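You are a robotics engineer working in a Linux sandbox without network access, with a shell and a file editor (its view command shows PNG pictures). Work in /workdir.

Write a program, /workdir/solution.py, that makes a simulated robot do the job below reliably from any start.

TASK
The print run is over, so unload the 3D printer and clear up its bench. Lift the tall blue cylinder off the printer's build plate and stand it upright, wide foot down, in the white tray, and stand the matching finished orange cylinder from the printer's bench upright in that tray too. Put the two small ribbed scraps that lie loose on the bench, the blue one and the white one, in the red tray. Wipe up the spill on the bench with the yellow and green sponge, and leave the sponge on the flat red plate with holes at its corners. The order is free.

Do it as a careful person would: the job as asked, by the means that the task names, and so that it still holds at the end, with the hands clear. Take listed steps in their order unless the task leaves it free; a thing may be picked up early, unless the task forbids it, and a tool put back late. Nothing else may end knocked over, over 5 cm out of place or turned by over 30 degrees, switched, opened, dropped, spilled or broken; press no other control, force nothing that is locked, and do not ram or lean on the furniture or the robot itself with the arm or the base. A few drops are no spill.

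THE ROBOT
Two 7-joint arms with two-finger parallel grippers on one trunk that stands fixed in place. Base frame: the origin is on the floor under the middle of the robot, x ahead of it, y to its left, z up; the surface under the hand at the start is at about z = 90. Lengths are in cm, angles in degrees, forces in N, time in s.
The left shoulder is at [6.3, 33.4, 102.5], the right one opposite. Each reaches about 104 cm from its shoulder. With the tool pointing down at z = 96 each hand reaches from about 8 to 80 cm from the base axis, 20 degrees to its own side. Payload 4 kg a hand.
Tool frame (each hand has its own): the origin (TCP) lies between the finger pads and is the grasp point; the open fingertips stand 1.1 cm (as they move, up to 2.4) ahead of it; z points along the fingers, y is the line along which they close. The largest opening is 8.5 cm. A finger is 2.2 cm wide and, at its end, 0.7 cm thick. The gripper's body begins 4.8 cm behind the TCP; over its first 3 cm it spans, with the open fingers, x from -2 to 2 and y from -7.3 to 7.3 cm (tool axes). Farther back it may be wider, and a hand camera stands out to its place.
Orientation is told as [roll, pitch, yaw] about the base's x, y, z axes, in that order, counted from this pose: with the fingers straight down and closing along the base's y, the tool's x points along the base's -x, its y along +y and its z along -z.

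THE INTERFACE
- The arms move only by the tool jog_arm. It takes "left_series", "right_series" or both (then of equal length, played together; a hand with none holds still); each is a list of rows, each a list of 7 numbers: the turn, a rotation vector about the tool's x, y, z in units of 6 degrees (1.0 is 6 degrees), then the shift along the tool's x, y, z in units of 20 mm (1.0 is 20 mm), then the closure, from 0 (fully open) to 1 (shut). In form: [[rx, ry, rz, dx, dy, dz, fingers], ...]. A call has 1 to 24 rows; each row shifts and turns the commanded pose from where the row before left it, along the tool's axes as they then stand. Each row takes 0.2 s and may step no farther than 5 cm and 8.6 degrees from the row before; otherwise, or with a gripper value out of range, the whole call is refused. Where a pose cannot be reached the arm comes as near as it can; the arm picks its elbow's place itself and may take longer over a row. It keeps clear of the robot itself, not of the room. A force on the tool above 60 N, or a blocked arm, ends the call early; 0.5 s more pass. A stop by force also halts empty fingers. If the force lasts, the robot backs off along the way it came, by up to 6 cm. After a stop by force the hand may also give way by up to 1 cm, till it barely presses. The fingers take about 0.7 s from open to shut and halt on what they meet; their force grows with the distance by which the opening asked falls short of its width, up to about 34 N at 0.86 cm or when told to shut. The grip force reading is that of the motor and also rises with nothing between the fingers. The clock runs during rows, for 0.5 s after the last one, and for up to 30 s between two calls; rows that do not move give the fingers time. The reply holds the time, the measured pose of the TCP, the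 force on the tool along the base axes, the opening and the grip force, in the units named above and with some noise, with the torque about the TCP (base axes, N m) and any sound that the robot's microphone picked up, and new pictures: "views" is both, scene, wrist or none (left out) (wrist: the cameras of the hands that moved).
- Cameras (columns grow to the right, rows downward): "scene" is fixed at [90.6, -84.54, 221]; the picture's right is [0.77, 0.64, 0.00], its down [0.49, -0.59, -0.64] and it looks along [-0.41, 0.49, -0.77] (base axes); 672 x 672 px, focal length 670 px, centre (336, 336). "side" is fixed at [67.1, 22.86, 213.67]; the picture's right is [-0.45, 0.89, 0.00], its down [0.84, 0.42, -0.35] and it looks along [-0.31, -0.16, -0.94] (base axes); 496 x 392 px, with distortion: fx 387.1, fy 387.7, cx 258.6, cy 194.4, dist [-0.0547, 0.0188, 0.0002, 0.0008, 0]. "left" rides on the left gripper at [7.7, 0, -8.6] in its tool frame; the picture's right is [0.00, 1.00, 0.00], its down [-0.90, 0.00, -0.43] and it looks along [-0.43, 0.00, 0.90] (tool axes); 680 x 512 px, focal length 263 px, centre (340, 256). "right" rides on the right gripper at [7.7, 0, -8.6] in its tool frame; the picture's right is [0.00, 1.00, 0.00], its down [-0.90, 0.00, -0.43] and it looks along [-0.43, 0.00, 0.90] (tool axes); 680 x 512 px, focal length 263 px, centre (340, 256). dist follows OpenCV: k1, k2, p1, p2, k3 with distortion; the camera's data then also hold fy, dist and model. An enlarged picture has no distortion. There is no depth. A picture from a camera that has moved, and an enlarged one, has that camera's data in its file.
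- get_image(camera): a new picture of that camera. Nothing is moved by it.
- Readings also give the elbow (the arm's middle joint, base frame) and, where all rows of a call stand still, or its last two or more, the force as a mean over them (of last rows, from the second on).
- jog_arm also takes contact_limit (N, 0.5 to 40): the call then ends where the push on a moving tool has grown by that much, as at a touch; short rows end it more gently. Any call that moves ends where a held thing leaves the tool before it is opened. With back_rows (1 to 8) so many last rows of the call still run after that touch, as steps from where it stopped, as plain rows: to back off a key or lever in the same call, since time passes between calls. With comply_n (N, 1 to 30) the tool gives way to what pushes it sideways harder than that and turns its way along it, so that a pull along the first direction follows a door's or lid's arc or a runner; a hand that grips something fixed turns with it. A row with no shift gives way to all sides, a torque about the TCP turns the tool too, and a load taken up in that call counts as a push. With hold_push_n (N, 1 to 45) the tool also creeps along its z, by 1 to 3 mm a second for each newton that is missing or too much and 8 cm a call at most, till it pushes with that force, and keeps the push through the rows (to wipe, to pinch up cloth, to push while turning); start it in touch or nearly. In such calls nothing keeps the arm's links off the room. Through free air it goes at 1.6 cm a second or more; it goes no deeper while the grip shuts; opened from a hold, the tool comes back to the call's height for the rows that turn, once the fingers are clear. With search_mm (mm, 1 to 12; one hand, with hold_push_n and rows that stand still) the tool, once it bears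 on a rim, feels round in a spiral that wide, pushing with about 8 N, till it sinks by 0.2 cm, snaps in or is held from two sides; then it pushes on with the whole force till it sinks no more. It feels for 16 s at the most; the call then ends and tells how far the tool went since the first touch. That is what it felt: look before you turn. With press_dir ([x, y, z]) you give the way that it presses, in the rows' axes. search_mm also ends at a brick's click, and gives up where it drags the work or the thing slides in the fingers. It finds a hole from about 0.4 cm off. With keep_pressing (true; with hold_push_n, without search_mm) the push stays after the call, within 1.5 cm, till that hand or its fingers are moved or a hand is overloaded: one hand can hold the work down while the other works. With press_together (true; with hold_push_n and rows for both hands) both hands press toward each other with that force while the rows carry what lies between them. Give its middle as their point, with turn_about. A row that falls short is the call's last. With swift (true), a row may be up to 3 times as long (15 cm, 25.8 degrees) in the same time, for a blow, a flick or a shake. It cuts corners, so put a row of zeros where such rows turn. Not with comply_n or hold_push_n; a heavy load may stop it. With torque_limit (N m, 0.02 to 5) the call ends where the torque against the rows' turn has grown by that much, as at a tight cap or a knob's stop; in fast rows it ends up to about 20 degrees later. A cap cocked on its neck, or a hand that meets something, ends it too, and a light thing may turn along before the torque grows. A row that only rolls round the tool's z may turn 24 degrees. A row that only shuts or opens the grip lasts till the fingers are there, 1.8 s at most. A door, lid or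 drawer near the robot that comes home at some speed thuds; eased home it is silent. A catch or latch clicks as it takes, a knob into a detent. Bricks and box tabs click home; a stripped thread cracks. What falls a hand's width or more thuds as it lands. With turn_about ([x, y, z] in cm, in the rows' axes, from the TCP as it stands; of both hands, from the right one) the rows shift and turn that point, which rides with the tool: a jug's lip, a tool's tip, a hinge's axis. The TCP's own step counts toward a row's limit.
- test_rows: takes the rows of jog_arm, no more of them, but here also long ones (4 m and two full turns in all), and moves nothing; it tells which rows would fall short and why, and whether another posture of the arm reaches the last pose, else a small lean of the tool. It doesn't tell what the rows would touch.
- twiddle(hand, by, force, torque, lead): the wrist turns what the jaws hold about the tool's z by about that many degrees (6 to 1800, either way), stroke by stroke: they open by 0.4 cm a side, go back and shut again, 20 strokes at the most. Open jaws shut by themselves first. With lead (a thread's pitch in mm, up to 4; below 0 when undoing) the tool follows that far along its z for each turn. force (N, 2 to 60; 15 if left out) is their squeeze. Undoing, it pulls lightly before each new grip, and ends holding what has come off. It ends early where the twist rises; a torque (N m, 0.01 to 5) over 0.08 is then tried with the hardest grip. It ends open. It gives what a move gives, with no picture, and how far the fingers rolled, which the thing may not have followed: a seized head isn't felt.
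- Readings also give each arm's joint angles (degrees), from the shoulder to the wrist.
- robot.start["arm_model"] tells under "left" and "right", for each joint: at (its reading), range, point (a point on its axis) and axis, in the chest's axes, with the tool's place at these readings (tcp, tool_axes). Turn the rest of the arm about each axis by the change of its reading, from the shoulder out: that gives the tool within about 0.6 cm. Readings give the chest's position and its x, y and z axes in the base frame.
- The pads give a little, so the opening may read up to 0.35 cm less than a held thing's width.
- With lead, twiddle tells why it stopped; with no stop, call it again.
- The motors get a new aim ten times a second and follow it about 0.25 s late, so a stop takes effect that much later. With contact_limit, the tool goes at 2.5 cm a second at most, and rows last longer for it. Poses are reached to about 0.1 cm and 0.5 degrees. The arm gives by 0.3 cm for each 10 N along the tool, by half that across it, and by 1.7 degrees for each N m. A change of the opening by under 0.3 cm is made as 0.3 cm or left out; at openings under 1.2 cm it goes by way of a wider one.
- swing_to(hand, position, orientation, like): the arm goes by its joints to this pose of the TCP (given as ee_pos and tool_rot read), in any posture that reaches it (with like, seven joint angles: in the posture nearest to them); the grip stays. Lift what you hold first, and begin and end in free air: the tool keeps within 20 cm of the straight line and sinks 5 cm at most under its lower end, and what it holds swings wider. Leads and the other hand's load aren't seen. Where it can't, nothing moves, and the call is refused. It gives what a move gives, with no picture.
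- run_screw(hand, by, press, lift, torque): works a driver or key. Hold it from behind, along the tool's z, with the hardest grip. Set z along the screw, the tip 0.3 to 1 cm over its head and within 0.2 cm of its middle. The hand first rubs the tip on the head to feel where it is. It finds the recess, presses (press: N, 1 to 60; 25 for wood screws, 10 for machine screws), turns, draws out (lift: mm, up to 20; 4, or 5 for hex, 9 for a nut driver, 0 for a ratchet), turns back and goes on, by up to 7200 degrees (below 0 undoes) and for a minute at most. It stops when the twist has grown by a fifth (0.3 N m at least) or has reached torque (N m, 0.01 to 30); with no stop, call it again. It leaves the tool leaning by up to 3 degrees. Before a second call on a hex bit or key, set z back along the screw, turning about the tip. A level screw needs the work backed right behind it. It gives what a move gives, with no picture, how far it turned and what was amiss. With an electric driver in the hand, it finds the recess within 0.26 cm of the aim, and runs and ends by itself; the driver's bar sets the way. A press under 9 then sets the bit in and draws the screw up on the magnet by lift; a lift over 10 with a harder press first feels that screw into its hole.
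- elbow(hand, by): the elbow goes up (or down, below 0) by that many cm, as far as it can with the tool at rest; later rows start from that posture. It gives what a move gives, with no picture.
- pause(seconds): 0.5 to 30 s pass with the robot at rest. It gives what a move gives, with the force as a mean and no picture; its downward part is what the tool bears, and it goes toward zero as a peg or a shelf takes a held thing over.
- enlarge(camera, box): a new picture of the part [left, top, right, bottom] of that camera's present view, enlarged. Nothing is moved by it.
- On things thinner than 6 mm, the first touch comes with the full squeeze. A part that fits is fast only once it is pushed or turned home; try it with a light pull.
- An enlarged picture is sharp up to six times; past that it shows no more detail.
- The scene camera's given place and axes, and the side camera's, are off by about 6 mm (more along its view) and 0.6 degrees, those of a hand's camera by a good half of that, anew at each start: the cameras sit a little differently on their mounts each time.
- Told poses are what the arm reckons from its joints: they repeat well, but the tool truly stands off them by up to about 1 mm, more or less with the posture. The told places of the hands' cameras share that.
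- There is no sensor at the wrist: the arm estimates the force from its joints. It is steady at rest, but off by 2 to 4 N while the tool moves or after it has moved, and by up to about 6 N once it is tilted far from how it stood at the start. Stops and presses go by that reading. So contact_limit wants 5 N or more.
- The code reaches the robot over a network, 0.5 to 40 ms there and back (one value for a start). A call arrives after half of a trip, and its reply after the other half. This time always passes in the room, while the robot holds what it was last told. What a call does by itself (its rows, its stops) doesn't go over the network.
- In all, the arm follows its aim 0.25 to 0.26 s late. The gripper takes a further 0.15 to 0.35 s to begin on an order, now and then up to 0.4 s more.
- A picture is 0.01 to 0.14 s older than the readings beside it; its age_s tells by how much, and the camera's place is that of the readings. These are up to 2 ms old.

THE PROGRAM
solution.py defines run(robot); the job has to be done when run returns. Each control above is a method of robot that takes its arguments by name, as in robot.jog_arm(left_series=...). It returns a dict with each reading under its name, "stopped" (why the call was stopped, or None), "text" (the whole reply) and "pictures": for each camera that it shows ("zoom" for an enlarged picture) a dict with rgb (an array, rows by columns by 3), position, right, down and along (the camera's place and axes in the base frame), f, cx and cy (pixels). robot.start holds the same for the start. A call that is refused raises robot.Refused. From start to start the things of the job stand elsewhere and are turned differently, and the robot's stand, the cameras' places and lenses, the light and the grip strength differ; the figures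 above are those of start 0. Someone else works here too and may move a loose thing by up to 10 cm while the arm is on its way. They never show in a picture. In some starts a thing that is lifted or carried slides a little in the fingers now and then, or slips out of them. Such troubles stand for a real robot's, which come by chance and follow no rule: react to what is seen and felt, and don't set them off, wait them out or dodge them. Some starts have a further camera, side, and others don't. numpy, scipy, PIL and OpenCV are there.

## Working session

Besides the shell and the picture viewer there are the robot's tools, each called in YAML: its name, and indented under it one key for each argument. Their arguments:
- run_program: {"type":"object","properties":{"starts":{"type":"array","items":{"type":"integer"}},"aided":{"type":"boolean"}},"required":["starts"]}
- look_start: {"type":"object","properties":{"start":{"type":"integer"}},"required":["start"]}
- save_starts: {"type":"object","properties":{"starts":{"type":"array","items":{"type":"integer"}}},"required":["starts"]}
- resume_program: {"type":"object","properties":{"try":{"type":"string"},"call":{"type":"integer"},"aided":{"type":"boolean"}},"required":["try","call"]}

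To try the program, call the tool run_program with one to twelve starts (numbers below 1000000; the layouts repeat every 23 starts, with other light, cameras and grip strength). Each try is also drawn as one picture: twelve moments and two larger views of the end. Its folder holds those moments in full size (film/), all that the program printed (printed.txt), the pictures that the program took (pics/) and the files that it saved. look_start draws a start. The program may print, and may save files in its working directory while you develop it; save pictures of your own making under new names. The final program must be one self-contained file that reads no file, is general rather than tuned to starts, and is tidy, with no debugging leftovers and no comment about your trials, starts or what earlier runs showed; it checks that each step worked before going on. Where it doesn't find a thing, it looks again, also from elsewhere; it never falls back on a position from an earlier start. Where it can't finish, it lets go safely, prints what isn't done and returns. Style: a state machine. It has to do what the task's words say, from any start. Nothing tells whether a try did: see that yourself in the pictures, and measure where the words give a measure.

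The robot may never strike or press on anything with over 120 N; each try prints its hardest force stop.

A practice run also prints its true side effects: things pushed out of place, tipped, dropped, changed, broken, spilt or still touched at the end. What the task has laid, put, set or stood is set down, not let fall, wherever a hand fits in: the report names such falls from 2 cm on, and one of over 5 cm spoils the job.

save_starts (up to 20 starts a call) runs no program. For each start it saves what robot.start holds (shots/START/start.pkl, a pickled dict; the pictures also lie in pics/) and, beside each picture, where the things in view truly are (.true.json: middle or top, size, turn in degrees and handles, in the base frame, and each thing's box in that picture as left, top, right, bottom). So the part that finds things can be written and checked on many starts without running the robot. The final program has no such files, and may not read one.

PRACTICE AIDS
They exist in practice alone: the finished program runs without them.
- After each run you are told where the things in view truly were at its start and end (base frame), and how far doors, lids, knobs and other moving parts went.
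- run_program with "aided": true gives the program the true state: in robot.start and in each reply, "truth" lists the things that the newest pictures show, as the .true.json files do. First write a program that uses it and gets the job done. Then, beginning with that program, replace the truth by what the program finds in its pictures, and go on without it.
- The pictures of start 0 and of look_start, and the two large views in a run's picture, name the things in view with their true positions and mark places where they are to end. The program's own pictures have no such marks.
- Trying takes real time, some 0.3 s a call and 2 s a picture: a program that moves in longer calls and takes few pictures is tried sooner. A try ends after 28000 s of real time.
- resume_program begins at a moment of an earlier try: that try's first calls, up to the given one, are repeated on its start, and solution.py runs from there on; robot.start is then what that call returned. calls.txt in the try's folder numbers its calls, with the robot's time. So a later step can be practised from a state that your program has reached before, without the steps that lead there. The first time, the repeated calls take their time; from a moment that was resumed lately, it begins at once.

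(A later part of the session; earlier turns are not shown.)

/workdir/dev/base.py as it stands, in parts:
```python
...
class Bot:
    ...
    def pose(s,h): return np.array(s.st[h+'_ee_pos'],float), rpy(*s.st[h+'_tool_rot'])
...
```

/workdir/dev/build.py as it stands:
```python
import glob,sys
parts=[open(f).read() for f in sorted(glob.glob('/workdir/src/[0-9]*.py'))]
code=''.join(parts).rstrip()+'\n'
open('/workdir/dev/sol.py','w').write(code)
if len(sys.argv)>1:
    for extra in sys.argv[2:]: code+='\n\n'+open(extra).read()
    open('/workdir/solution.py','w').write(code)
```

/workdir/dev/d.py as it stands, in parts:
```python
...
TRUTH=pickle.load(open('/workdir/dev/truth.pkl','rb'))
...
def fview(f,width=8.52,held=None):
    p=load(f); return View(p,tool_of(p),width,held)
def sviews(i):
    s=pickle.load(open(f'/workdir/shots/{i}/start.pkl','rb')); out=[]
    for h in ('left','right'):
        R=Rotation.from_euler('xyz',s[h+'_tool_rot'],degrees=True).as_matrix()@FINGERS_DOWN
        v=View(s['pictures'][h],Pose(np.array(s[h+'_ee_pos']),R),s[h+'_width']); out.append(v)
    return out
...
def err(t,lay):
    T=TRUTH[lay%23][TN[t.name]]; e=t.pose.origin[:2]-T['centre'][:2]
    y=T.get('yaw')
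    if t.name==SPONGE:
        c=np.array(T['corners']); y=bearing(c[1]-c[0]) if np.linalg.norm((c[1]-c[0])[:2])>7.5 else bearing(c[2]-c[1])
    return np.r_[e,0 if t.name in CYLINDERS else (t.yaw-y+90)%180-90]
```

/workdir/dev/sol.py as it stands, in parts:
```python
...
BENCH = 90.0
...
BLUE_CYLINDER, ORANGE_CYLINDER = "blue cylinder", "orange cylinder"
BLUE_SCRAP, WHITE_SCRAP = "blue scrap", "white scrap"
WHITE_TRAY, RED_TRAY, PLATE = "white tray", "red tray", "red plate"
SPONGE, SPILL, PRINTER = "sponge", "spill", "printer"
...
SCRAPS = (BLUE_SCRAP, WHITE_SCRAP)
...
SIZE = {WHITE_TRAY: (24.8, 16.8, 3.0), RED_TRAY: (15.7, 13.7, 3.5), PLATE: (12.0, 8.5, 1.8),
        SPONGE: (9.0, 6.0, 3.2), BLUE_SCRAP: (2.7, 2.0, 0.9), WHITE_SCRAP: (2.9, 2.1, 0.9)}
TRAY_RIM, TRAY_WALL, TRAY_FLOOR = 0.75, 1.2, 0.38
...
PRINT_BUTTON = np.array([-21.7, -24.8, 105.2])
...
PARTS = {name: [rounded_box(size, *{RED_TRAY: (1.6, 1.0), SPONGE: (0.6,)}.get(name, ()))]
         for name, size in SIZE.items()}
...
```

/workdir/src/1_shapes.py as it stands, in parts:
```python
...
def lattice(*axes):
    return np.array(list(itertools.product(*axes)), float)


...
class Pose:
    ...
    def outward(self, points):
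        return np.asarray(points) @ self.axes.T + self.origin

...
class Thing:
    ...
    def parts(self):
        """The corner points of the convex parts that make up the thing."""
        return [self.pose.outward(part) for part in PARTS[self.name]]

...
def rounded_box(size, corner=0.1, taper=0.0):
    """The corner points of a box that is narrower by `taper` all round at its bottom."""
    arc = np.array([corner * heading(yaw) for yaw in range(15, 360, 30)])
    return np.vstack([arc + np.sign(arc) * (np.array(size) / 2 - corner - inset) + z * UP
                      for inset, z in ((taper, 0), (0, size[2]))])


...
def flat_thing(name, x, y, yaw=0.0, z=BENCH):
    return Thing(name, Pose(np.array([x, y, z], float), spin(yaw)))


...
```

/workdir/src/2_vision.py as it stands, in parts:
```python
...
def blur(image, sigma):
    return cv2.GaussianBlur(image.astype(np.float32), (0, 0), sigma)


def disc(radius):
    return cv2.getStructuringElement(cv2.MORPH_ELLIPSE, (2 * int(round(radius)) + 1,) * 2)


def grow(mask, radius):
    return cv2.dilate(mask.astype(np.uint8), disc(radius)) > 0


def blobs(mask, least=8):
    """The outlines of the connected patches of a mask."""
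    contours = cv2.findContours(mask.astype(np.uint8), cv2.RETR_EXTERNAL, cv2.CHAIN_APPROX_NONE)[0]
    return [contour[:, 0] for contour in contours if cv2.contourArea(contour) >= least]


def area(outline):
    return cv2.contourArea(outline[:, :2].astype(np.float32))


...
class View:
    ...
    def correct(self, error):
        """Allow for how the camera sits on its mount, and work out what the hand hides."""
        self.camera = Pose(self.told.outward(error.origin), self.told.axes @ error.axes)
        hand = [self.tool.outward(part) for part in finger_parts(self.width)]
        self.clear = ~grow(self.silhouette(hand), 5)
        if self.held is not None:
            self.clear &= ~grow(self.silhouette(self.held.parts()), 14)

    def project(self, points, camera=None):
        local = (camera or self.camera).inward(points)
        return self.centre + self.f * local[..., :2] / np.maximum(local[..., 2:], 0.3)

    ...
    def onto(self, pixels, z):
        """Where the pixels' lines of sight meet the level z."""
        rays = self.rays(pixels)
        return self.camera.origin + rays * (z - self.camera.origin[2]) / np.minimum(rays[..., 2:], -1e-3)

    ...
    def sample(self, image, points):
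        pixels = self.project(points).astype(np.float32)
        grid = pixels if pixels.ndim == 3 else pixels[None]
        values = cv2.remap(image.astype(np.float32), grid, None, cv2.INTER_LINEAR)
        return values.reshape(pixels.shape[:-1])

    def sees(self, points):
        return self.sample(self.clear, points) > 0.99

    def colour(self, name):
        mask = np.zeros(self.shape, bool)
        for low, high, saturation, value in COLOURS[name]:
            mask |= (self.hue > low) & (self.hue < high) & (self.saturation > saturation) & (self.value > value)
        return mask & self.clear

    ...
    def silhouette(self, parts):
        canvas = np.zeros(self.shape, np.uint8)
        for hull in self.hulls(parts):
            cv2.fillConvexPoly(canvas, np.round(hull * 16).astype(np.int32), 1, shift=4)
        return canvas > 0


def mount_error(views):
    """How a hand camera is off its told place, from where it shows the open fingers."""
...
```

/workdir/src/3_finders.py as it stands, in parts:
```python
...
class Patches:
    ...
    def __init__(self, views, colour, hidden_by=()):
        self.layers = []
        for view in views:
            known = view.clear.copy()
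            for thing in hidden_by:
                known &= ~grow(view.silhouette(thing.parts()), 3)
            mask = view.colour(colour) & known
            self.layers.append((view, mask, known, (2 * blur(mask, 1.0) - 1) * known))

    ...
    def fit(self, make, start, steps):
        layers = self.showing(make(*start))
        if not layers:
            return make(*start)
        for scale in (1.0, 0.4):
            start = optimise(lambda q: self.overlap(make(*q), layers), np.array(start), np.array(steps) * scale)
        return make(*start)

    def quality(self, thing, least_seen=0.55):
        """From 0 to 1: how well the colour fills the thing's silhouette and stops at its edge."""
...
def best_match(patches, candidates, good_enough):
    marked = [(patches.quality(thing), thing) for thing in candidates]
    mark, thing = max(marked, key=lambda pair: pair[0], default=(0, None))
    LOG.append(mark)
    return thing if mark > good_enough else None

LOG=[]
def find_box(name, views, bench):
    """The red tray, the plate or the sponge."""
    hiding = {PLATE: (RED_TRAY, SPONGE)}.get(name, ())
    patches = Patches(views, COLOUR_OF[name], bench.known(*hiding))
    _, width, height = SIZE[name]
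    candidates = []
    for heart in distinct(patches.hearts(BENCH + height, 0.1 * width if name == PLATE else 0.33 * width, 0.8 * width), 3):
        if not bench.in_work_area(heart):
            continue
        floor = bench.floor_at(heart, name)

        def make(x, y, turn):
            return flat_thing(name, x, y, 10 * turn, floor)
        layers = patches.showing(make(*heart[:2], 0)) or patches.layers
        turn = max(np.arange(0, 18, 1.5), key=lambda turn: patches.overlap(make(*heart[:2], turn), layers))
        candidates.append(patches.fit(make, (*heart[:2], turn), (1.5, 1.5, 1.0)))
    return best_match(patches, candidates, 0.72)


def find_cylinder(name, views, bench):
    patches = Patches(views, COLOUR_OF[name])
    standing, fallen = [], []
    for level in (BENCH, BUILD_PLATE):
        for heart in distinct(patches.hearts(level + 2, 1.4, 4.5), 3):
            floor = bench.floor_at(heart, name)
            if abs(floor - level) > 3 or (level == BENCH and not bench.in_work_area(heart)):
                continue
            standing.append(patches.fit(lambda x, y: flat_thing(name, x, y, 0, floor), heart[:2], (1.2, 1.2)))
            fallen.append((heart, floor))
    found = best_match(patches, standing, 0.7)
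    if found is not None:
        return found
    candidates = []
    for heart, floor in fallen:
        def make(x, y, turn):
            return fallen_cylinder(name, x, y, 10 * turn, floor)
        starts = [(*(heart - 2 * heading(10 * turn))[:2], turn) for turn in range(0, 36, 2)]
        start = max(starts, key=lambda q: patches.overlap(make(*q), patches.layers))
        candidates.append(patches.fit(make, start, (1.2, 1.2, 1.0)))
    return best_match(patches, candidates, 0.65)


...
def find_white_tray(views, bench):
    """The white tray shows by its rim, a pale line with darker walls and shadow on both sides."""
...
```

View /workdir/dev/m1.png

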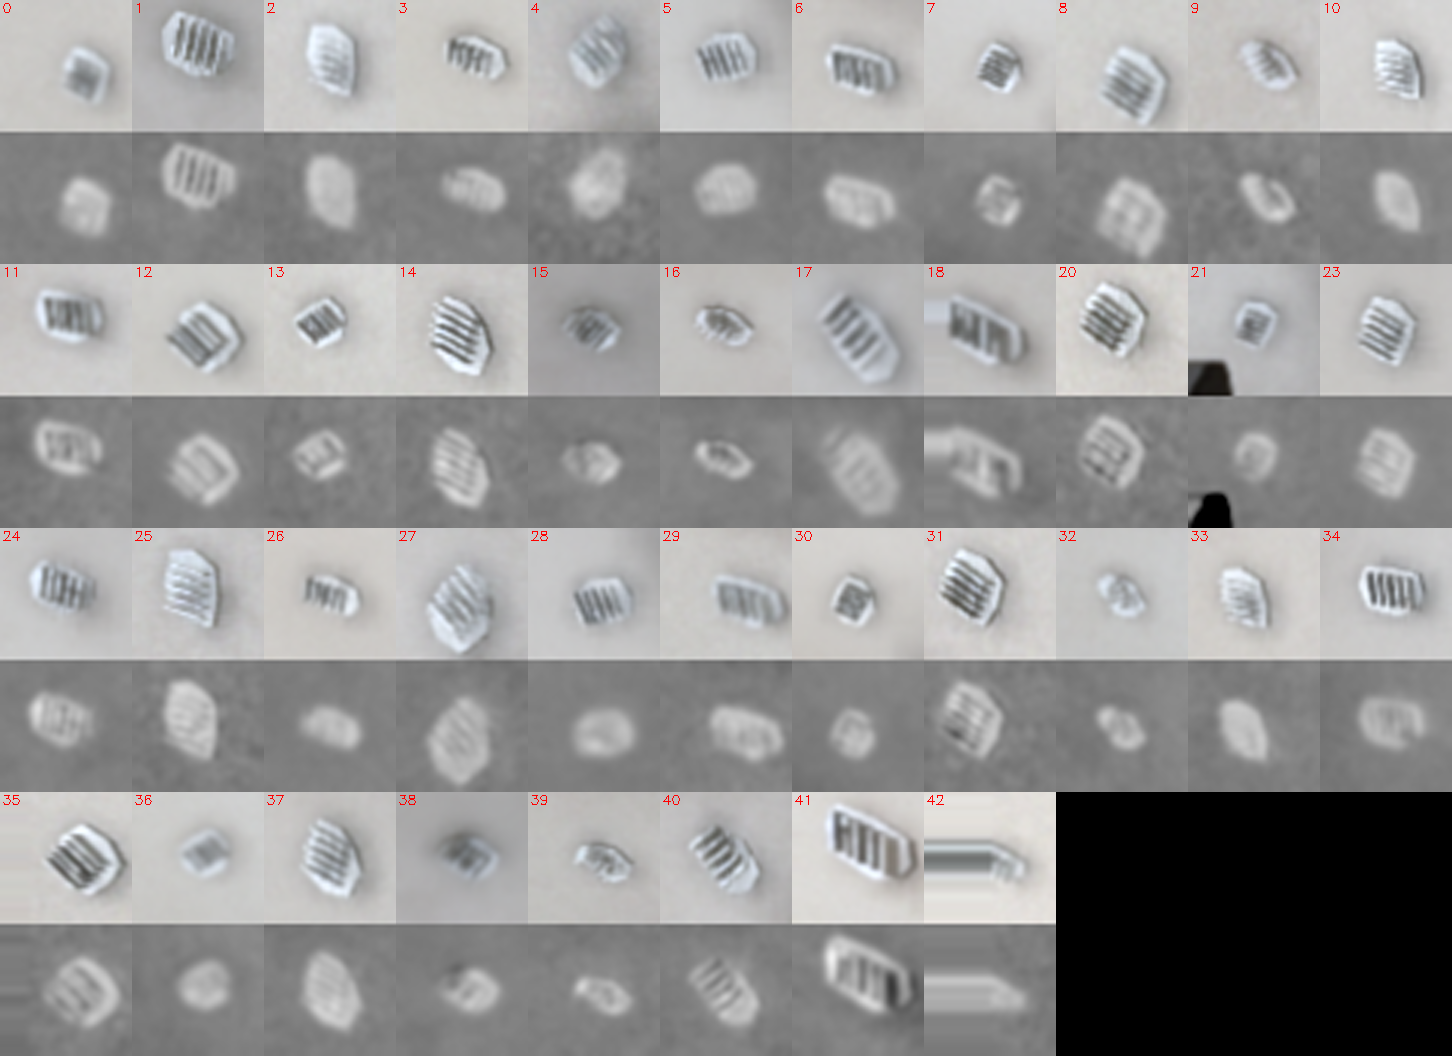

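```bash
cd /workdir; python3 - <<'E'
s=open('src/3_finders.py').read()
s=s.replace('''            mask = view.colour(colour) & known
''','''            mask = grow(view.colour(colour), 1 if colour == "blue" else 0) & known
''')
s=s.replace('''    found = best_match(patches, standing, 0.7)
    if found is not None:
        return found
''','''    if any(patches.quality(thing, least_seen=0.2) > 0.72 for thing in standing):
        return best_match(patches, standing, 0.72)
''')
s+='''def local_ground(image, size):
    """The median of an image, with values from 0 to 1, over a window around each pixel."""
    coarse = np.clip(image * 255, 0, 255).astype(np.uint8)
    return cv2.medianBlur(coarse, int(np.clip(size, 15, 151)) | 1).astype(np.float32) / 255


def white_patches(view, bench):
    """White plastic is a little bluer than the bench; in the white tray its ribs give it away."""
    scale = float(view.scale(view.onto(view.centre - (0, 80), BENCH)))
    blueness = blur(0.5 + (view.rgb[..., 2] - view.rgb[..., 0]) / (view.grey + 0.05), max(0.8, 0.08 * scale))
    mask = blueness > local_ground(blueness, 9 * scale) + 0.03
    for tray in bench.known(WHITE_TRAY):
        floor = tray.pose.outward(rounded_box((*(np.array(SIZE[WHITE_TRAY][:2]) - 3.4), 0.5)))
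        rough = np.abs(view.grey / 2 - local_ground(view.grey / 2, 5 * scale)) > 0.05
        mask = np.where(view.silhouette([floor]), rough, mask)
    mask &= (view.saturation < 0.27) & (view.value > 0.3) & view.clear
    mask = cv2.morphologyEx(mask.astype(np.uint8), cv2.MORPH_CLOSE, disc(0.2 * scale))
    return cv2.morphologyEx(mask, cv2.MORPH_OPEN, disc(0.2 * scale))


def find_scrap(name, views, bench):
    """The scrap, with its outline from the view that shows it best."""
    marked = []
    for view in views:
        mask = white_patches(view, bench) if name == WHITE_SCRAP else view.colour("blue")
        for pixels in blobs(mask, 15):
            floor = bench.floor_at(view.onto(pixels.mean(0), BENCH + 0.5), name)
            outline = view.onto(cv2.convexHull(pixels)[:, 0], floor + 0.5)
            (x, y), sides, yaw = cv2.minAreaRect(outline[:, :2].astype(np.float32))
            scrap = flat_thing(name, x, y, yaw + 90 * (sides[1] > sides[0]), floor)
            if not (bench.in_work_area(scrap.middle) and 1.2 < area(outline) < 10 and max(sides) < 5):
                continue
            patch = cv2.fillPoly(np.zeros(view.shape, np.uint8), [pixels], 1) > 0
            scale = view.scale(scrap.middle)
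            around = grow(patch, min(1.3 * scale, 30)) & ~grow(patch, min(0.4 * scale, 10))
            ground = ((view.saturation < 0.2) & (view.value > 0.45)) | view.colour("red")
            plain, in_sight = (ground & ~(mask > 0))[around].mean(), view.clear[around].mean()
            if in_sight < 0.9 or (name == WHITE_SCRAP and (plain < 0.62 or min(sides) < 1.2)):
                continue
            scrap.outline = outline
            marked.append((np.log(scale) + 2 * plain - 1.5 * abs(np.log(area(outline) / 4.8)), scrap))
    LOG.append([(round(m,1),t.middle[:2].round(),round(area(t.outline),1)) for m,t in marked])
    return max(marked, key=lambda pair: pair[0], default=(0, None))[1]


def find_spill(views, bench):
    """A smooth amber patch that lies flat on the bench."""
    marked = []
    for view in views:
        for pixels in blobs(view.colour("amber"), 60):
            outline = view.onto(pixels, BENCH)
            middle = outline.mean(0)
            patch = cv2.fillPoly(np.zeros(view.shape, np.uint8), [pixels], 1)
            core = cv2.erode(patch, disc(3)) > 0
            if not (bench.in_work_area(middle) and 6 < area(outline) < 150 and core.any()):
                continue
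            hue, saturation, value = (np.median(channel[core]) for channel in (view.hue, view.saturation, view.value))
            grain = np.median(np.abs(blur(view.grey, 1) - blur(view.grey, 3))[core]) / value
            LOG.append((middle[:2].round(),round(area(outline)),np.round([hue,saturation,value,100*grain,100*np.median(np.abs(view.saturation[core]-saturation))],2)))
    return None


def find_printer(views):
    """The printer shows by its green button, with an orange one beside it and a red one beyond and below."""
    marked = []
    for view in views:
        for pixels in blobs(view.colour("green"), 20):
            button = view.onto(cv2.convexHull(pixels)[:, 0], PRINT_BUTTON[2]).mean(0)
            for _ in range(3):
                rays = view.rays(cv2.convexHull(pixels)[:, 0])
                face = view.camera.origin + rays * (button[0] - view.camera.origin[0]) / np.maximum(rays[:, :1], 1e-3)
                button = view.onto(view.project((face.min(0) + face.max(0)) / 2), PRINT_BUTTON[2])
            _, width, height = np.ptp(face, axis=0)
            if not (1.9 < width < 3.6 and 1.2 < height < 3.2 and view.sees(face).all()):
                continue
            spots = lattice([0], (-0.8, 0, 0.8), (-0.55, 0.55))
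            warm = (view.hue > -15) & (view.hue < 32) & (view.saturation > 0.4) & (view.value > 0.2)
            heat, stop = (view.sample(warm, button + spots + at).mean() for at in ((0, -3.2, 0), (0, -6.4, -2.8)))
            LOG.append(np.round([width,height,heat,stop],2))
            if heat > 0.5 and stop > 0.5:
                marked.append((view.scale(button), flat_thing(PRINTER, *(button - PRINT_BUTTON)[:2], 0, 0)))
    return max(marked, key=lambda pair: pair[0], default=(0, None))[1]


'''
open('src/3_finders.py','w').write(s)
E
cat >> dev/d.py <<'E'
class B:
    def __init__(s,l): s.t={}; s.p=TRUTH[l%23]['blue cylinder']['centre']
    def known(s,*n): return [s.t[k] for k in n if s.t.get(k)]
    def in_work_area(s,p): return (p[...,0]<s.p[0]-19)&(p[...,0]>8)
    def floor_at(s,p,n): return 99.3 if np.abs(p[:2]-s.p[:2]).max()<8 else 90.
def cal_sviews(i):
    vs=sviews(i)
    for v in vs:
        e=mount_error([v])
        if np.abs(e.origin).max()<1.0: v.correct(e)
    return vs
E
cat > dev/t1.py <<'E'
from d import *
import collections
R=collections.defaultdict(list); t0=time.time(); SP=[]
for i in range(43):
    vs=cal_sviews(i); b=B(i)
    line=f'{i:2d}'
    for n,f in ((RED_TRAY,find_box),(WHITE_TRAY,lambda n,v,b:find_white_tray(v,b)),(WHITE_SCRAP,find_scrap),(BLUE_SCRAP,find_scrap)):
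        sol.LOG.clear(); t=b.t[n]=f(n,vs,b)
        m=sol.LOG[-1]
        if n==WHITE_TRAY: m='%.3f %.2f %.2f'%m[:3]
        elif n==RED_TRAY: m=round(m,2)
        else: m=' '.join(f'{a}@{p[0]:.0f},{p[1]:.0f}:{ar}' for a,p,ar in m if np.linalg.norm(p-TRUTH[i%23][n]['centre'][:2])>2.5)
        line+='|'+('%5.1f%5.1f%4.0f'%tuple(err(t,i)) if t else '  --  ')+f' {m}'
        if t: R[n].append(err(t,i))
    sol.LOG.clear(); find_spill(vs,b); SP+=[np.r_[p-b.p[:2],a,f] for p,a,f in sol.LOG]
    print(line)
for n in R: print(n,len(R[n]),np.median(R[n],0),np.std(R[n],0))
SP=np.array(SP); ck=SP[:,1]>45; sp=(SP[:,0]<-45)&~ck
for nm,k in (('cork',ck),('spill',sp)): print(nm,k.sum()); print(np.percentile(SP[k],[0,10,50,90,100],axis=0))
print(SP[~ck&~sp][:12])
print(time.time()-t0)
E
python3 dev/t1.py
```

```text
 0| -0.3 -0.0  -0 0.93| -0.3 -0.0  -0 0.089 1.00 1.00| -0.1 -0.0   8 2.1@53,-44:2.3 3.3@46,-21:4.6 2.4@55,34:8.1 2.9@46,-20:8.4| -0.3 -0.5   7 
 1| -0.1 -0.0   0 0.93| -0.1  0.1   1 0.091 1.00 1.00| -0.0  0.1   4 3.0@28,13:3.5 3.3@19,-39:3.6| -0.2 -0.3  -9 
 2| -0.2 -0.2  -0 0.96| -0.2 -0.2   0 0.088 1.00 1.00| -0.2  0.0   3 2.3@60,38:8.7 2.3@59,-4:9.0 2.5@41,-28:2.4| -0.6 -0.2  -5 
 3| -0.1 -0.0   1 0.91| -0.1 -0.0  -0 0.087 1.00 1.00| -0.2 -0.1  26 2.9@60,-43:2.8 2.2@60,-39:2.3 3.5@41,23:6.0|  0.5 -0.2 -71 
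 4|  0.8  1.1  89 0.84| -0.0 -0.1  -1 0.085 1.00 1.00| -0.4  0.2  -0 3.8@37,-6:5.4| -0.5 -0.2  -1 
 5| -0.4  0.2   1 0.94| -0.2  0.1   1 0.089 1.00 1.00| -0.0 -0.1   7 2.2@57,16:9.5 2.5@48,-16:2.3 2.8@48,-16:3.0 2.8@38,35:2.4| -0.4  0.0 -18 
 6| -0.1 -0.1   1 0.95|  0.1  0.1  -0 0.090 1.00 1.00| -0.3  0.2  17 2.9@60,-36:2.9 2.8@34,19:7.1 2.2@61,44:9.8 2.7@59,-28:3.2 2.5@51,0:2.8| -0.2 -0.2   5 
 7| -0.1 -0.0   1 0.93| -0.1 -0.2   1 0.087 1.00 1.00| -0.1 -0.1  39 2.5@60,-43:2.2 3.0@42,1:6.8 3.6@24,-15:5.0 2.9@42,1:7.6| -0.0  0.1  10 
 8| -0.1  0.3   0 0.91| -0.1  0.1   0 0.088 1.00 1.00| -0.1  0.0   2 2.5@53,-2:3.0 2.8@54,-1:3.5 3.3@40,37:3.3|  0.2  0.3   1 
 9| -0.0  0.1   0 0.95| -0.1  0.1  -0 0.089 1.00 1.00|  0.1  0.2  11 3.0@46,-28:6.4 2.5@21,35:2.6 2.6@46,-27:3.0|  0.1  0.3  -5 
10| -0.6 -1.3   0 0.86| -0.2  0.1   1 0.067 1.00 1.00| -0.2  0.1  -8 2.5@48,-30:2.1 3.5@29,-10:6.9 2.3@55,34:8.1 2.6@48,-27:2.9 3.4@33,18:6.2 2.6@29,-7:3.0 2.8@10,-38:7.8| -0.4 -1.4   5 
11| -0.2  0.1   0 0.93| -0.4  0.0  -1 0.084 0.95 1.00| -0.4  0.3  -7 3.8@30,11:5.1| -0.2  0.1   5 
12| -0.3  0.1   1 0.94|  0.0  0.2   1 0.088 1.00 1.00|  0.7 -0.3   1 2.7@55,-3:7.3 2.6@46,-24:2.4| -0.2  0.2   1 
13|  0.0 -0.1   0 0.95|  0.1 -0.2  -0 0.092 1.00 1.00| -0.1 -0.1   0 2.7@45,-1:3.2 2.8@54,-25:3.2 2.6@46,39:2.1| -0.0 -0.0   3 
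14| -0.2  0.6  -1 0.88| -0.1  0.4   1 0.087 1.00 1.00| -0.3  0.1  10 3.6@32,27:6.1| -0.3  0.4   7 
15| -0.0 -0.1  -0 0.94| -0.1  0.0   1 0.072 0.79 1.00| -0.1  0.3  10 2.1@66,63:2.3 2.6@63,60:8.4| -0.3 -0.0 -17 
16| -0.1 -0.0   1 0.94| -0.2  0.0   0 0.087 1.00 1.00|  0.1 -0.2  22 1.7@65,-37:1.6 2.6@65,-41:2.5 3.0@49,1:6.6 2.8@39,13:7.2 2.7@23,-1:9.5 2.6@49,1:3.0 3.4@47,39:3.7| -0.3 -0.2   5 
17|  0.1 -0.3  -1 0.9|  0.1 -0.1   1 0.086 0.96 1.00| -1.6 30.6 -51 3.2@27,7:6.2 2.8@58,-28:2.4 2.0@57,-23:2.3 3.7@38,33:5.9 2.7@35,26:2.6 4.0@27,9:4.4| -0.1 -0.3   2 
18| -0.5 -0.2   0 0.95|  0.2 -0.2   0 0.076 0.89 0.96|  0.3 -0.1  -2 2.1@53,-38:2.5 2.6@47,-7:3.0 2.9@48,-9:3.6 2.5@54,38:7.9 2.9@53,-37:2.7 2.1@53,-34:2.4 3.0@48,-8:7.8 3.0@46,26:2.9| -0.6 -0.1   4 
19| -1.1  0.0  -1 0.89| -0.0 -0.2   0 0.093 0.98 1.00| 10.2 53.4 -51 3.5@35,-20:3.2 2.8@54,-85:2.6 3.5@48,-43:5.1 2.2@39,-21:1.7 2.9@31,-10:2.9|  --   
20| -0.3 -0.1   1 0.91| -0.2  0.1  -0 0.077 1.00 1.00| -0.5 -0.1  -9 2.9@53,-1:6.2 2.2@55,44:9.7 2.7@53,-29:3.1 3.0@53,1:3.8 3.8@47,4:4.7 3.3@44,-16:4.6| -0.0 -0.4  -1 
21| -0.1  0.1   0 0.91| -0.3  0.0   0 0.085 1.00 1.00| -0.3  0.6 -12 3.5@50,30:4.1 2.3@41,36:1.8 2.6@62,-14:3.3 3.3@51,19:3.7 2.6@49,-21:2.8| -0.4 -0.3  -0 
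22| -0.2  0.1  -0 0.94| -0.1  0.0  -1 0.087 1.00 1.00| 27.3 37.8 -10 2.7@54,-42:2.3 3.0@51,-22:6.1|  0.1 -0.2  -5 
23| -0.4  0.3  -0 0.89| -0.3  0.1  -0 0.075 0.91 0.92| -0.4 -0.1   1 1.8@53,-42:1.9 2.8@46,-20:7.9 3.0@48,27:4.2 3.6@28,-2:3.7| -0.4  0.2   7 
24| -0.1  0.2   0 0.95| -0.1  0.1   0 0.093 1.00 1.00| -0.2 -0.2   7 2.7@57,-12:3.6 3.0@27,13:6.5|  0.2  0.0  -5 
25| -0.2  0.0   0 0.95| -0.1 -0.2   1 0.088 1.00 1.00| -0.0 -0.0   2 2.5@60,-4:7.0| -0.3 -0.0   8 
26| -0.1 -0.2  -0 0.92|  0.9 -0.4   0 0.077 1.00 1.00|  1.4 -0.3  64 2.8@59,-43:2.7 2.2@60,38:9.4 3.5@41,22:6.0 1.7@34,-28:1.4 3.4@26,-1:3.8|  0.2 -0.2 -62 
27|  0.2 -0.5   1 0.88|  0.1  0.1  -0 0.078 1.00 1.00|  0.5 -0.1  -4 2.6@64,-33:2.3 2.4@57,-19:2.0| -0.1 -0.7   3 
28| -0.3 -0.1   1 0.95| -0.0 -0.2   1 0.092 1.00 1.00|  0.5 -0.2 -10 3.4@34,1:5.2 3.4@28,-25:6.6| -0.3  0.1  10 
29| -0.2 -0.2   1 0.93|  0.2 -0.2  -0 0.090 1.00 1.00|  1.0 -1.1 -10 2.3@60,44:9.2 2.8@33,18:8.6| -0.1 -0.1  11 
30|  0.3  0.1   0 0.9|  0.3 -0.1   1 0.084 1.00 1.00|  0.4 -0.5 -14 2.8@42,1:8.1 3.0@42,2:6.4|  0.5  0.1  11 
31|  0.2  0.6   1 0.86| -0.2  0.2  -0 0.082 1.00 1.00| -1.4 -0.2  -9 3.7@25,-3:4.4| -0.0  0.7  -1 
32|  0.0  0.2   0 0.93| -0.0  0.1  -0 0.087 1.00 1.00| -0.1  0.2   5 2.9@46,-28:6.8 2.8@46,-28:6.7|  0.0  0.1  -6 
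33| -0.3  0.2  -1 0.9| -0.2 -0.4   0 0.077 1.00 1.00| -0.2 -0.4  -1 3.4@29,-7:7.0 1.7@54,-38:1.8 3.1@33,17:7.2 2.8@29,-8:7.7| -0.2  0.6  16 
34| -0.3 -0.1  -1 0.94| -0.2 -0.0   0 0.091 1.00 1.00| -0.1  0.2  -6 2.2@54,-38:2.7 3.4@39,25:6.4 3.9@33,32:5.1 2.5@55,39:7.8 2.4@40,-10:2.5 3.5@30,11:3.5 3.7@31,2:5.7 3.3@25,-26:3.6| -0.4 -0.1 -16 
35| -0.3 -0.1  -0 0.96| -0.2 -0.1   0 0.093 1.00 1.00| -0.2 -0.1  -0 2.5@59,-42:2.2 3.5@37,35:5.7 2.2@61,39:9.8 2.4@56,-3:2.9 3.2@47,-1:3.5 2.7@46,-24:2.5 3.2@34,14:7.0| -0.4 -0.1  11 
36| -0.2  0.1   0 0.95| -0.1  0.2  -0 0.091 1.00 1.00| -0.3  0.1  46 2.9@59,-42:2.9 2.7@58,-37:3.5 2.8@44,-1:8.0 2.1@61,39:10.0 2.6@60,-12:7.2 3.4@50,32:5.7 2.9@44,-1:8.7| -0.2 -0.0  -2 
37| -0.1  0.1  -1 0.9| -0.2  0.1   0 0.082 0.89 0.96| -0.2  0.2 -12 2.7@53,-37:2.4 2.9@52,-7:6.6 3.6@27,5:5.8 3.0@14,3:3.2 3.6@32,27:6.0 3.7@20,-20:3.8| -0.3 -0.4   2 
38| -0.2  0.4   0 0.94|  0.2 -0.0   1 0.059 0.64 1.00|  0.3  0.4  89 | -0.3  1.0  11 
39| -0.1  0.2   1 0.94|  0.1  0.2   1 0.088 1.00 1.00|  0.1  0.3  -0 2.5@49,-0:2.7 2.4@38,32:2.6 2.4@39,14:9.8 3.1@41,20:3.2|  0.0  0.1   4 
40| -0.2  0.1  -0 0.92| -0.0  0.1   0 0.087 1.00 1.00| -0.2  0.1  -5 2.8@60,-31:2.7 3.7@36,34:5.7| -0.0  0.0   7 
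41| -0.1  0.4  -0 0.86|  0.1 -0.3   0 0.063 0.91 0.76| -1.6  0.2  77 2.0@54,-38:2.1 2.4@49,-8:2.7 2.9@15,-0:2.6 2.2@56,42:9.8 2.7@48,-7:8.4 3.4@46,29:3.9|  0.1  0.3   1 
42| -1.7 -0.6  -2 0.85| -0.3 -0.1   0 0.094 1.00 1.00| 14.8 69.8 -72 2.4@54,-85:2.2 2.8@53,-30:5.3 3.3@52,-27:5.1|  --   
red tray 43 [-0.16  0.04  0.17] [ 0.35  0.35 13.47]
white tray 43 [-0.06  0.04  0.16] [0.22 0.17 0.45]
white scrap 43 [-0.14  0.03  0.5 ] [ 4.9  14.66 28.31]
blue scrap 41 [-0.21 -0.04  2.37] [ 0.25  0.38 16.51]
cork 44
[[-29.3   54.3   14.    31.89   0.41   0.9    1.84   1.34]
 [-27.3   57.6   72.9   32.37   0.42   0.92   2.03   1.7 ]
 [-26.3   59.3   86.    32.8    0.43   0.95   2.4    2.2 ]
 [-25.3   60.    91.7   33.47   0.45   0.99   2.63   2.8 ]
 [-22.3   60.3   94.    33.79   0.46   1.01   2.88   3.63]]
spill 90
[[-55.3  -70.7    6.    22.37   0.42   0.86   0.13   0.93]
 [-55.3    4.2   37.    30.12   0.48   0.93   0.18   1.29]
 [-54.3    5.3   42.    31.24   0.5    1.     0.32   1.52]
 [-53.3    5.3   45.    31.86   0.53   1.04   0.94   2.56]
 [-46.3    7.3   47.    32.49   0.86   1.32   2.19   7.19]]
[[-29.3  -75.7    6.    24.08   0.78   1.3    1.5    0.33]
 [-24.3    0.3   16.    30.28   0.25   0.51   1.43   0.76]
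 [-24.3   -1.7   25.    29.9    0.24   0.54   0.9    1.31]
 [-23.3   -0.7   30.    30.17   0.26   0.52   0.8    1.64]
 [-22.3   -1.7   33.    26.6    0.26   0.54   0.77   2.36]
 [-37.3  -44.7    6.    22.54   0.81   1.09   1.14   1.95]
 [-37.3  -41.7   10.    22.33   0.84   1.02   0.99   1.97]
 [-25.3    5.3    7.    24.25   0.22   0.53   0.58   0.92]
 [-23.3   -0.7    8.    23.96   0.26   0.52   1.65   0.77]
 [-24.3    0.3   33.    28.38   0.28   0.52   0.71   2.59]
 [-24.3    1.3    8.    28.25   0.27   0.51   0.65   1.57]
 [-24.3    7.3    9.    23.92   0.32   0.52   0.91   1.41]]
16.996192455291748
```

```bash
cd /workdir; python3 - <<'E'
s=open('src/3_finders.py').read()
a=s.index('def white_patches'); b=s.index('def find_printer')
s=s[:a]+'''def tray_floor(tray, inset):
    length, width, _ = SIZE[tray.name]
    return [tray.pose.outward(rounded_box((length - 2 * inset, width - 2 * inset, 1.0)))]


def white_patches(view, bench):
    """White plastic is a little bluer than the bench; in the white tray its ribs give it away."""
    scale = float(view.scale(view.onto(view.centre - (0, 80), BENCH)))
    pale = (view.saturation < 0.27) & (view.value > 0.3) & view.clear
    blueness = 0.5 + (view.rgb[..., 2] - view.rgb[..., 0]) / (view.grey + 0.05)
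    ground = local_ground(np.where(pale & (np.abs(blueness - 0.5) < 0.15), blueness, 0.5), 9 * scale)
    mask = blur(blueness, max(0.8, 0.08 * scale)) > ground + 0.03
    for tray in bench.known(WHITE_TRAY):
        rough = np.abs(view.grey / 2 - local_ground(view.grey / 2, 5 * scale)) > 0.06
        mask = np.where(view.silhouette(tray_floor(tray, 0)), rough & view.silhouette(tray_floor(tray, 2.2)), mask)
    for tray in bench.known(RED_TRAY):
        mask |= view.silhouette(tray_floor(tray, TRAY_WALL)) & view.silhouette(tray.parts()) & ~rim_line(view, tray)
    mask = cv2.morphologyEx((mask & pale).astype(np.uint8), cv2.MORPH_CLOSE, disc(0.2 * scale))
    return cv2.morphologyEx(mask, cv2.MORPH_OPEN, disc(0.2 * scale)) > 0


def rim_line(view, tray):
    return ~cv2.erode(view.silhouette(tray.parts()).astype(np.uint8), disc(0.7 * view.scale(tray.middle))).astype(bool)


def find_scrap(name, views, bench):
    """The scrap, with its outline from the view that shows it best."""
    marked = []
    for view in views:
        mask = white_patches(view, bench) if name == WHITE_SCRAP else view.colour("blue")
        accounted = grow(view.silhouette([part for thing in bench.known(*PARTS) if thing.name != name
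                                          for part in thing.parts()]), 4)
        for pixels in blobs(mask, 15):
            floor = bench.floor_at(view.onto(pixels.mean(0), BENCH + 0.5), name)
            outline = view.onto(cv2.convexHull(pixels)[:, 0], floor + 0.5)
            (x, y), sides, yaw = cv2.minAreaRect(outline[:, :2].astype(np.float32))
            scrap = flat_thing(name, x, y, yaw + 90 * (sides[1] > sides[0]), floor)
            if not (bench.in_work_area(scrap.middle) and 1.0 < area(outline) < 9 and max(sides) < 4.6):
                continue
            patch = cv2.fillPoly(np.zeros(view.shape, np.uint8), [pixels], 1) > 0
            scale = view.scale(scrap.middle)
            around = grow(patch, min(1.3 * scale, 30)) & ~grow(patch, min(0.4 * scale, 10))
            if view.clear[around].mean() < 0.9 or np.any(pixels.min(0) < 2) or np.any(pixels.max(0)[::-1] > np.array(view.shape) - 3):
                continue
            plain = (((view.saturation < 0.2) & (view.value > 0.5) & ~mask) | accounted)[around].mean()
            red, green, _ = view.rgb[patch].mean(0)
            white = (view.saturation[patch] < 0.27).mean() > 0.8 and (red < green + 0.01 or floor > BENCH)
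            if name == WHITE_SCRAP and not (white and plain > 0.9 and area(outline) > 2.2 and min(sides) > 1.3):
                continue
            scrap.outline = outline
            marked.append((np.log(scale) + plain - 1.5 * abs(np.log(area(outline) / 4.8)), scrap))
    LOG.append([(round(m,1),t.middle[:2].round(),round(area(t.outline),1)) for m,t in marked])
    return max(marked, key=lambda pair: pair[0], default=(0, None))[1]


def find_spill(views, bench):
    """A smooth amber patch that lies flat on the bench."""
    marked = []
    for view in views:
        for pixels in blobs(view.colour("amber"), 60):
            outline = view.onto(cv2.convexHull(pixels)[:, 0], BENCH)
            core = cv2.erode(cv2.fillPoly(np.zeros(view.shape, np.uint8), [pixels], 1), disc(3)) > 0
            if not (bench.in_work_area(outline).all() and 10 < area(outline) < 200 and core.any()):
                continue
            hue, saturation, value = (np.median(channel[core]) for channel in (view.hue, view.saturation, view.value))
            grain = np.median(np.abs(blur(view.grey, 1) - blur(view.grey, 3))[core]) / value
            if 26 < hue < 38 and 0.36 < saturation < 0.68 and value > 0.62 and grain < 0.014:
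                spill = flat_thing(SPILL, *outline.mean(0)[:2])
                spill.outline = outline
                marked.append((area(outline) * view.scale(spill.middle) ** 0.25, spill))
    return max(marked, key=lambda pair: pair[0], default=(0, None))[1]


'''+s[b:]
s=s.replace('''        candidates.append(patches.fit(make, (*heart[:2], turn), (1.5, 1.5, 1.0)))
''','''        for quarter in (0, 9) if name == RED_TRAY else (0,):
            candidates.append(patches.fit(make, (*heart[:2], turn + quarter), (1.5, 1.5, 1.0)))
''')
open('src/3_finders.py','w').write(s)
E
cat > dev/t1.py <<'E'
from d import *
import collections
R=collections.defaultdict(list); t0=time.time()
for i in range(43):
    vs=cal_sviews(i); b=B(i)
    line=''
    for n,f in ((RED_TRAY,find_box),(SPONGE,find_box),(PLATE,find_box),(ORANGE_CYLINDER,find_cylinder),(WHITE_TRAY,lambda n,v,b:find_white_tray(v,b)),(BLUE_SCRAP,find_scrap),(WHITE_SCRAP,find_scrap)):
        sol.LOG.clear(); t=b.t[n]=f(n,vs,b)
        if t: R[n].append(err(t,i))
        if not t or np.abs(err(t,i)[:2]).max()>1.2: line+=f'|{n} '+('%5.1f%5.1f%4.0f'%tuple(err(t,i)) if t else '--')
        if n in SCRAPS: line+=' '.join(f' {n[0]}{a}@{p[0]:.0f},{p[1]:.0f}:{ar}' for a,p,ar in sol.LOG[-1] if np.linalg.norm(p-TRUTH[i%23][n]['centre'][:2])>2.5)
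    t=find_spill(vs,b)
    if not t or np.abs(t.middle[:2]-b.p[:2]-[-54.3,5.3]).max()>1.5: line+=f' spill {t and t.middle}'
    if line: print(i,line)
for n in R: print(n,len(R[n]),np.median(R[n],0),np.std(R[n],0))
print(time.time()-t0)
for r,l in (('008_start49',3),('008_start63',17)):
    for h in ('left','right'):
        fs=sorted(glob.glob(f'runs/{r}/pics/*_{h}.png')); vs=[fview(g) for g in fs]; e=mount_error(vs[:8])
        for f,v in zip(fs,vs):
            v.correct(e); sol.LOG.clear(); t=find_printer([v])
            if sol.LOG: print(l,f[-13:-4],sol.LOG,t and t.middle[:2]-TRUTH[l]['blue cylinder']['centre'][:2])
E
python3 dev/t1.py
```

```text
0 |orange cylinder --|white scrap  12.3 31.2  64 w2.8@46,-21:4.6  w2.6@47,26:4.4
4  w2.1@64,24:3.4
6 |orange cylinder -- w1.8@60,-36:2.9  w1.8@51,0:2.5  w2.3@33,19:3.2
7  w2.3@42,1:6.8  w2.2@42,1:7.6
8 |orange cylinder --
9  w2.4@46,-28:6.4  w2.1@46,-27:3.0
10 |red tray  -0.6 -1.3   0|sponge  -0.5 -1.9   0|red plate  -0.6 -1.5   1|blue scrap  -0.4 -1.4   5 w2.1@29,-7:3.0 spill [23.31  6.11 90.  ]
12  w2.2@55,-3:6.8  w2.2@34,14:7.7
13  w2.2@45,-1:3.2  w1.9@58,24:7.6  w2.5@43,-2:3.8
14 |orange cylinder -- w2.3@32,56:3.3  w2.4@44,32:6.4
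16  w2.3@49,1:6.6  w2.1@49,1:3.0
17 |orange cylinder --
18 |white scrap  28.4 44.8 -61 w2.1@47,-7:3.0
19 |orange cylinder --|blue scrap --|white scrap  17.0 11.2  39 w1.8@54,-85:2.6
20  w2.4@53,-1:6.1  w2.7@51,23:4.9
21  w2.0@61,-14:3.1
22 |red plate --|white scrap  27.1 37.2 -45 w2.2@51,-22:3.2
23 |orange cylinder -- w2.1@46,-20:7.9 spill [22.49  9.3  90.  ]
24  w2.1@57,-12:3.4
26 |white scrap   1.4 -0.3  64 w1.8@59,-43:2.7
28  w2.2@39,18:3.0  w2.8@34,1:5.3
29 |orange cylinder -- w2.4@58,31:5.8
30  w2.0@42,1:8.1  w2.4@42,2:6.4
31 |orange cylinder --|white scrap  -1.4 -0.2  -9
32  w2.2@46,-28:6.8  w2.6@48,29:4.6  w2.2@46,-28:6.7  w2.0@46,19:7.2
33  w2.1@29,-8:7.8
35  w2.0@56,-3:2.9  w2.3@47,-1:3.3
36  w1.9@59,-42:2.9  w2.0@44,-1:8.0
37 |orange cylinder -- w2.0@45,32:8.3
38 |white scrap   1.4 31.0  58 w2.9@55,-7:4.9
39  w2.1@41,20:2.9
40 |orange cylinder --
41 |white scrap  -1.6  0.2  77 w1.9@48,-7:8.4 spill [22.77 15.25 90.  ]
42 |red tray  -1.7 -0.6  -2|orange cylinder --|blue scrap --|white scrap --
red tray 43 [-0.16  0.04  0.09] [0.32 0.31 0.63]
sponge 43 [-0.18 -0.    0.09] [0.26 0.4  0.71]
red plate 42 [-0.08  0.07 -0.09] [0.27 0.34 0.96]
white tray 43 [-0.06  0.04  0.16] [0.22 0.17 0.45]
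blue scrap 41 [-0.21 -0.04  2.37] [ 0.25  0.38 16.51]
white scrap 42 [-0.13  0.09  1.36] [ 6.6  10.78 29.19]
orange cylinder 31 [-0.13 -0.09  0.  ] [0.4  0.28 0.  ]
23.769721746444702
3 /023_left [array([2.93, 2.15, 1.  , 1.  ])] [ 0.18 -0.09]
3 /025_left [array([2.88, 1.96, 0.17, 0.  ])] None
3 /031_left [array([2.75, 1.98, 1.  , 1.  ])] [ 0.24 -0.08]
3 000_right [array([2.62, 2.04, 1.  , 1.  ])] [0.17 0.15]
3 010_right [array([2.64, 2.05, 1.  , 1.  ])] [0.05 0.22]
3 012_right [array([2.53, 2.08, 0.  , 0.  ])] None
3 036_right [array([2.15, 1.75, 0.  , 0.  ])] None
3 039_right [array([2.58, 1.94, 0.  , 0.83])] None
3 042_right [array([2.6 , 2.13, 1.  , 1.  ])] [0.1  0.17]
3 044_right [array([2.59, 1.85, 1.  , 1.  ])] [0.3 0.1]
17 /023_left [array([2.82, 2.26, 1.  , 0.99])] [0.32 0.18]
17 /031_left [array([2.76, 2.02, 1.  , 1.  ])] [ 0.77 -0.31]
17 000_right [array([2.68, 2.18, 1.  , 0.89])] [0.46 0.05]
17 010_right [array([2.72, 2.2 , 1.  , 1.  ]), array([2.48, 1.94, 0.  , 0.  ])] [0.55 0.21]
17 012_right [array([2.82, 2.2 , 0.  , 0.  ])] None
17 015_right [array([2.42, 1.97, 0.  , 0.  ])] None
17 042_right [array([2.67, 2.09, 1.  , 1.  ])] [0.51 0.18]
17 044_right [array([2.74, 2.03, 1.  , 1.  ])] [0.87 0.07]
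```

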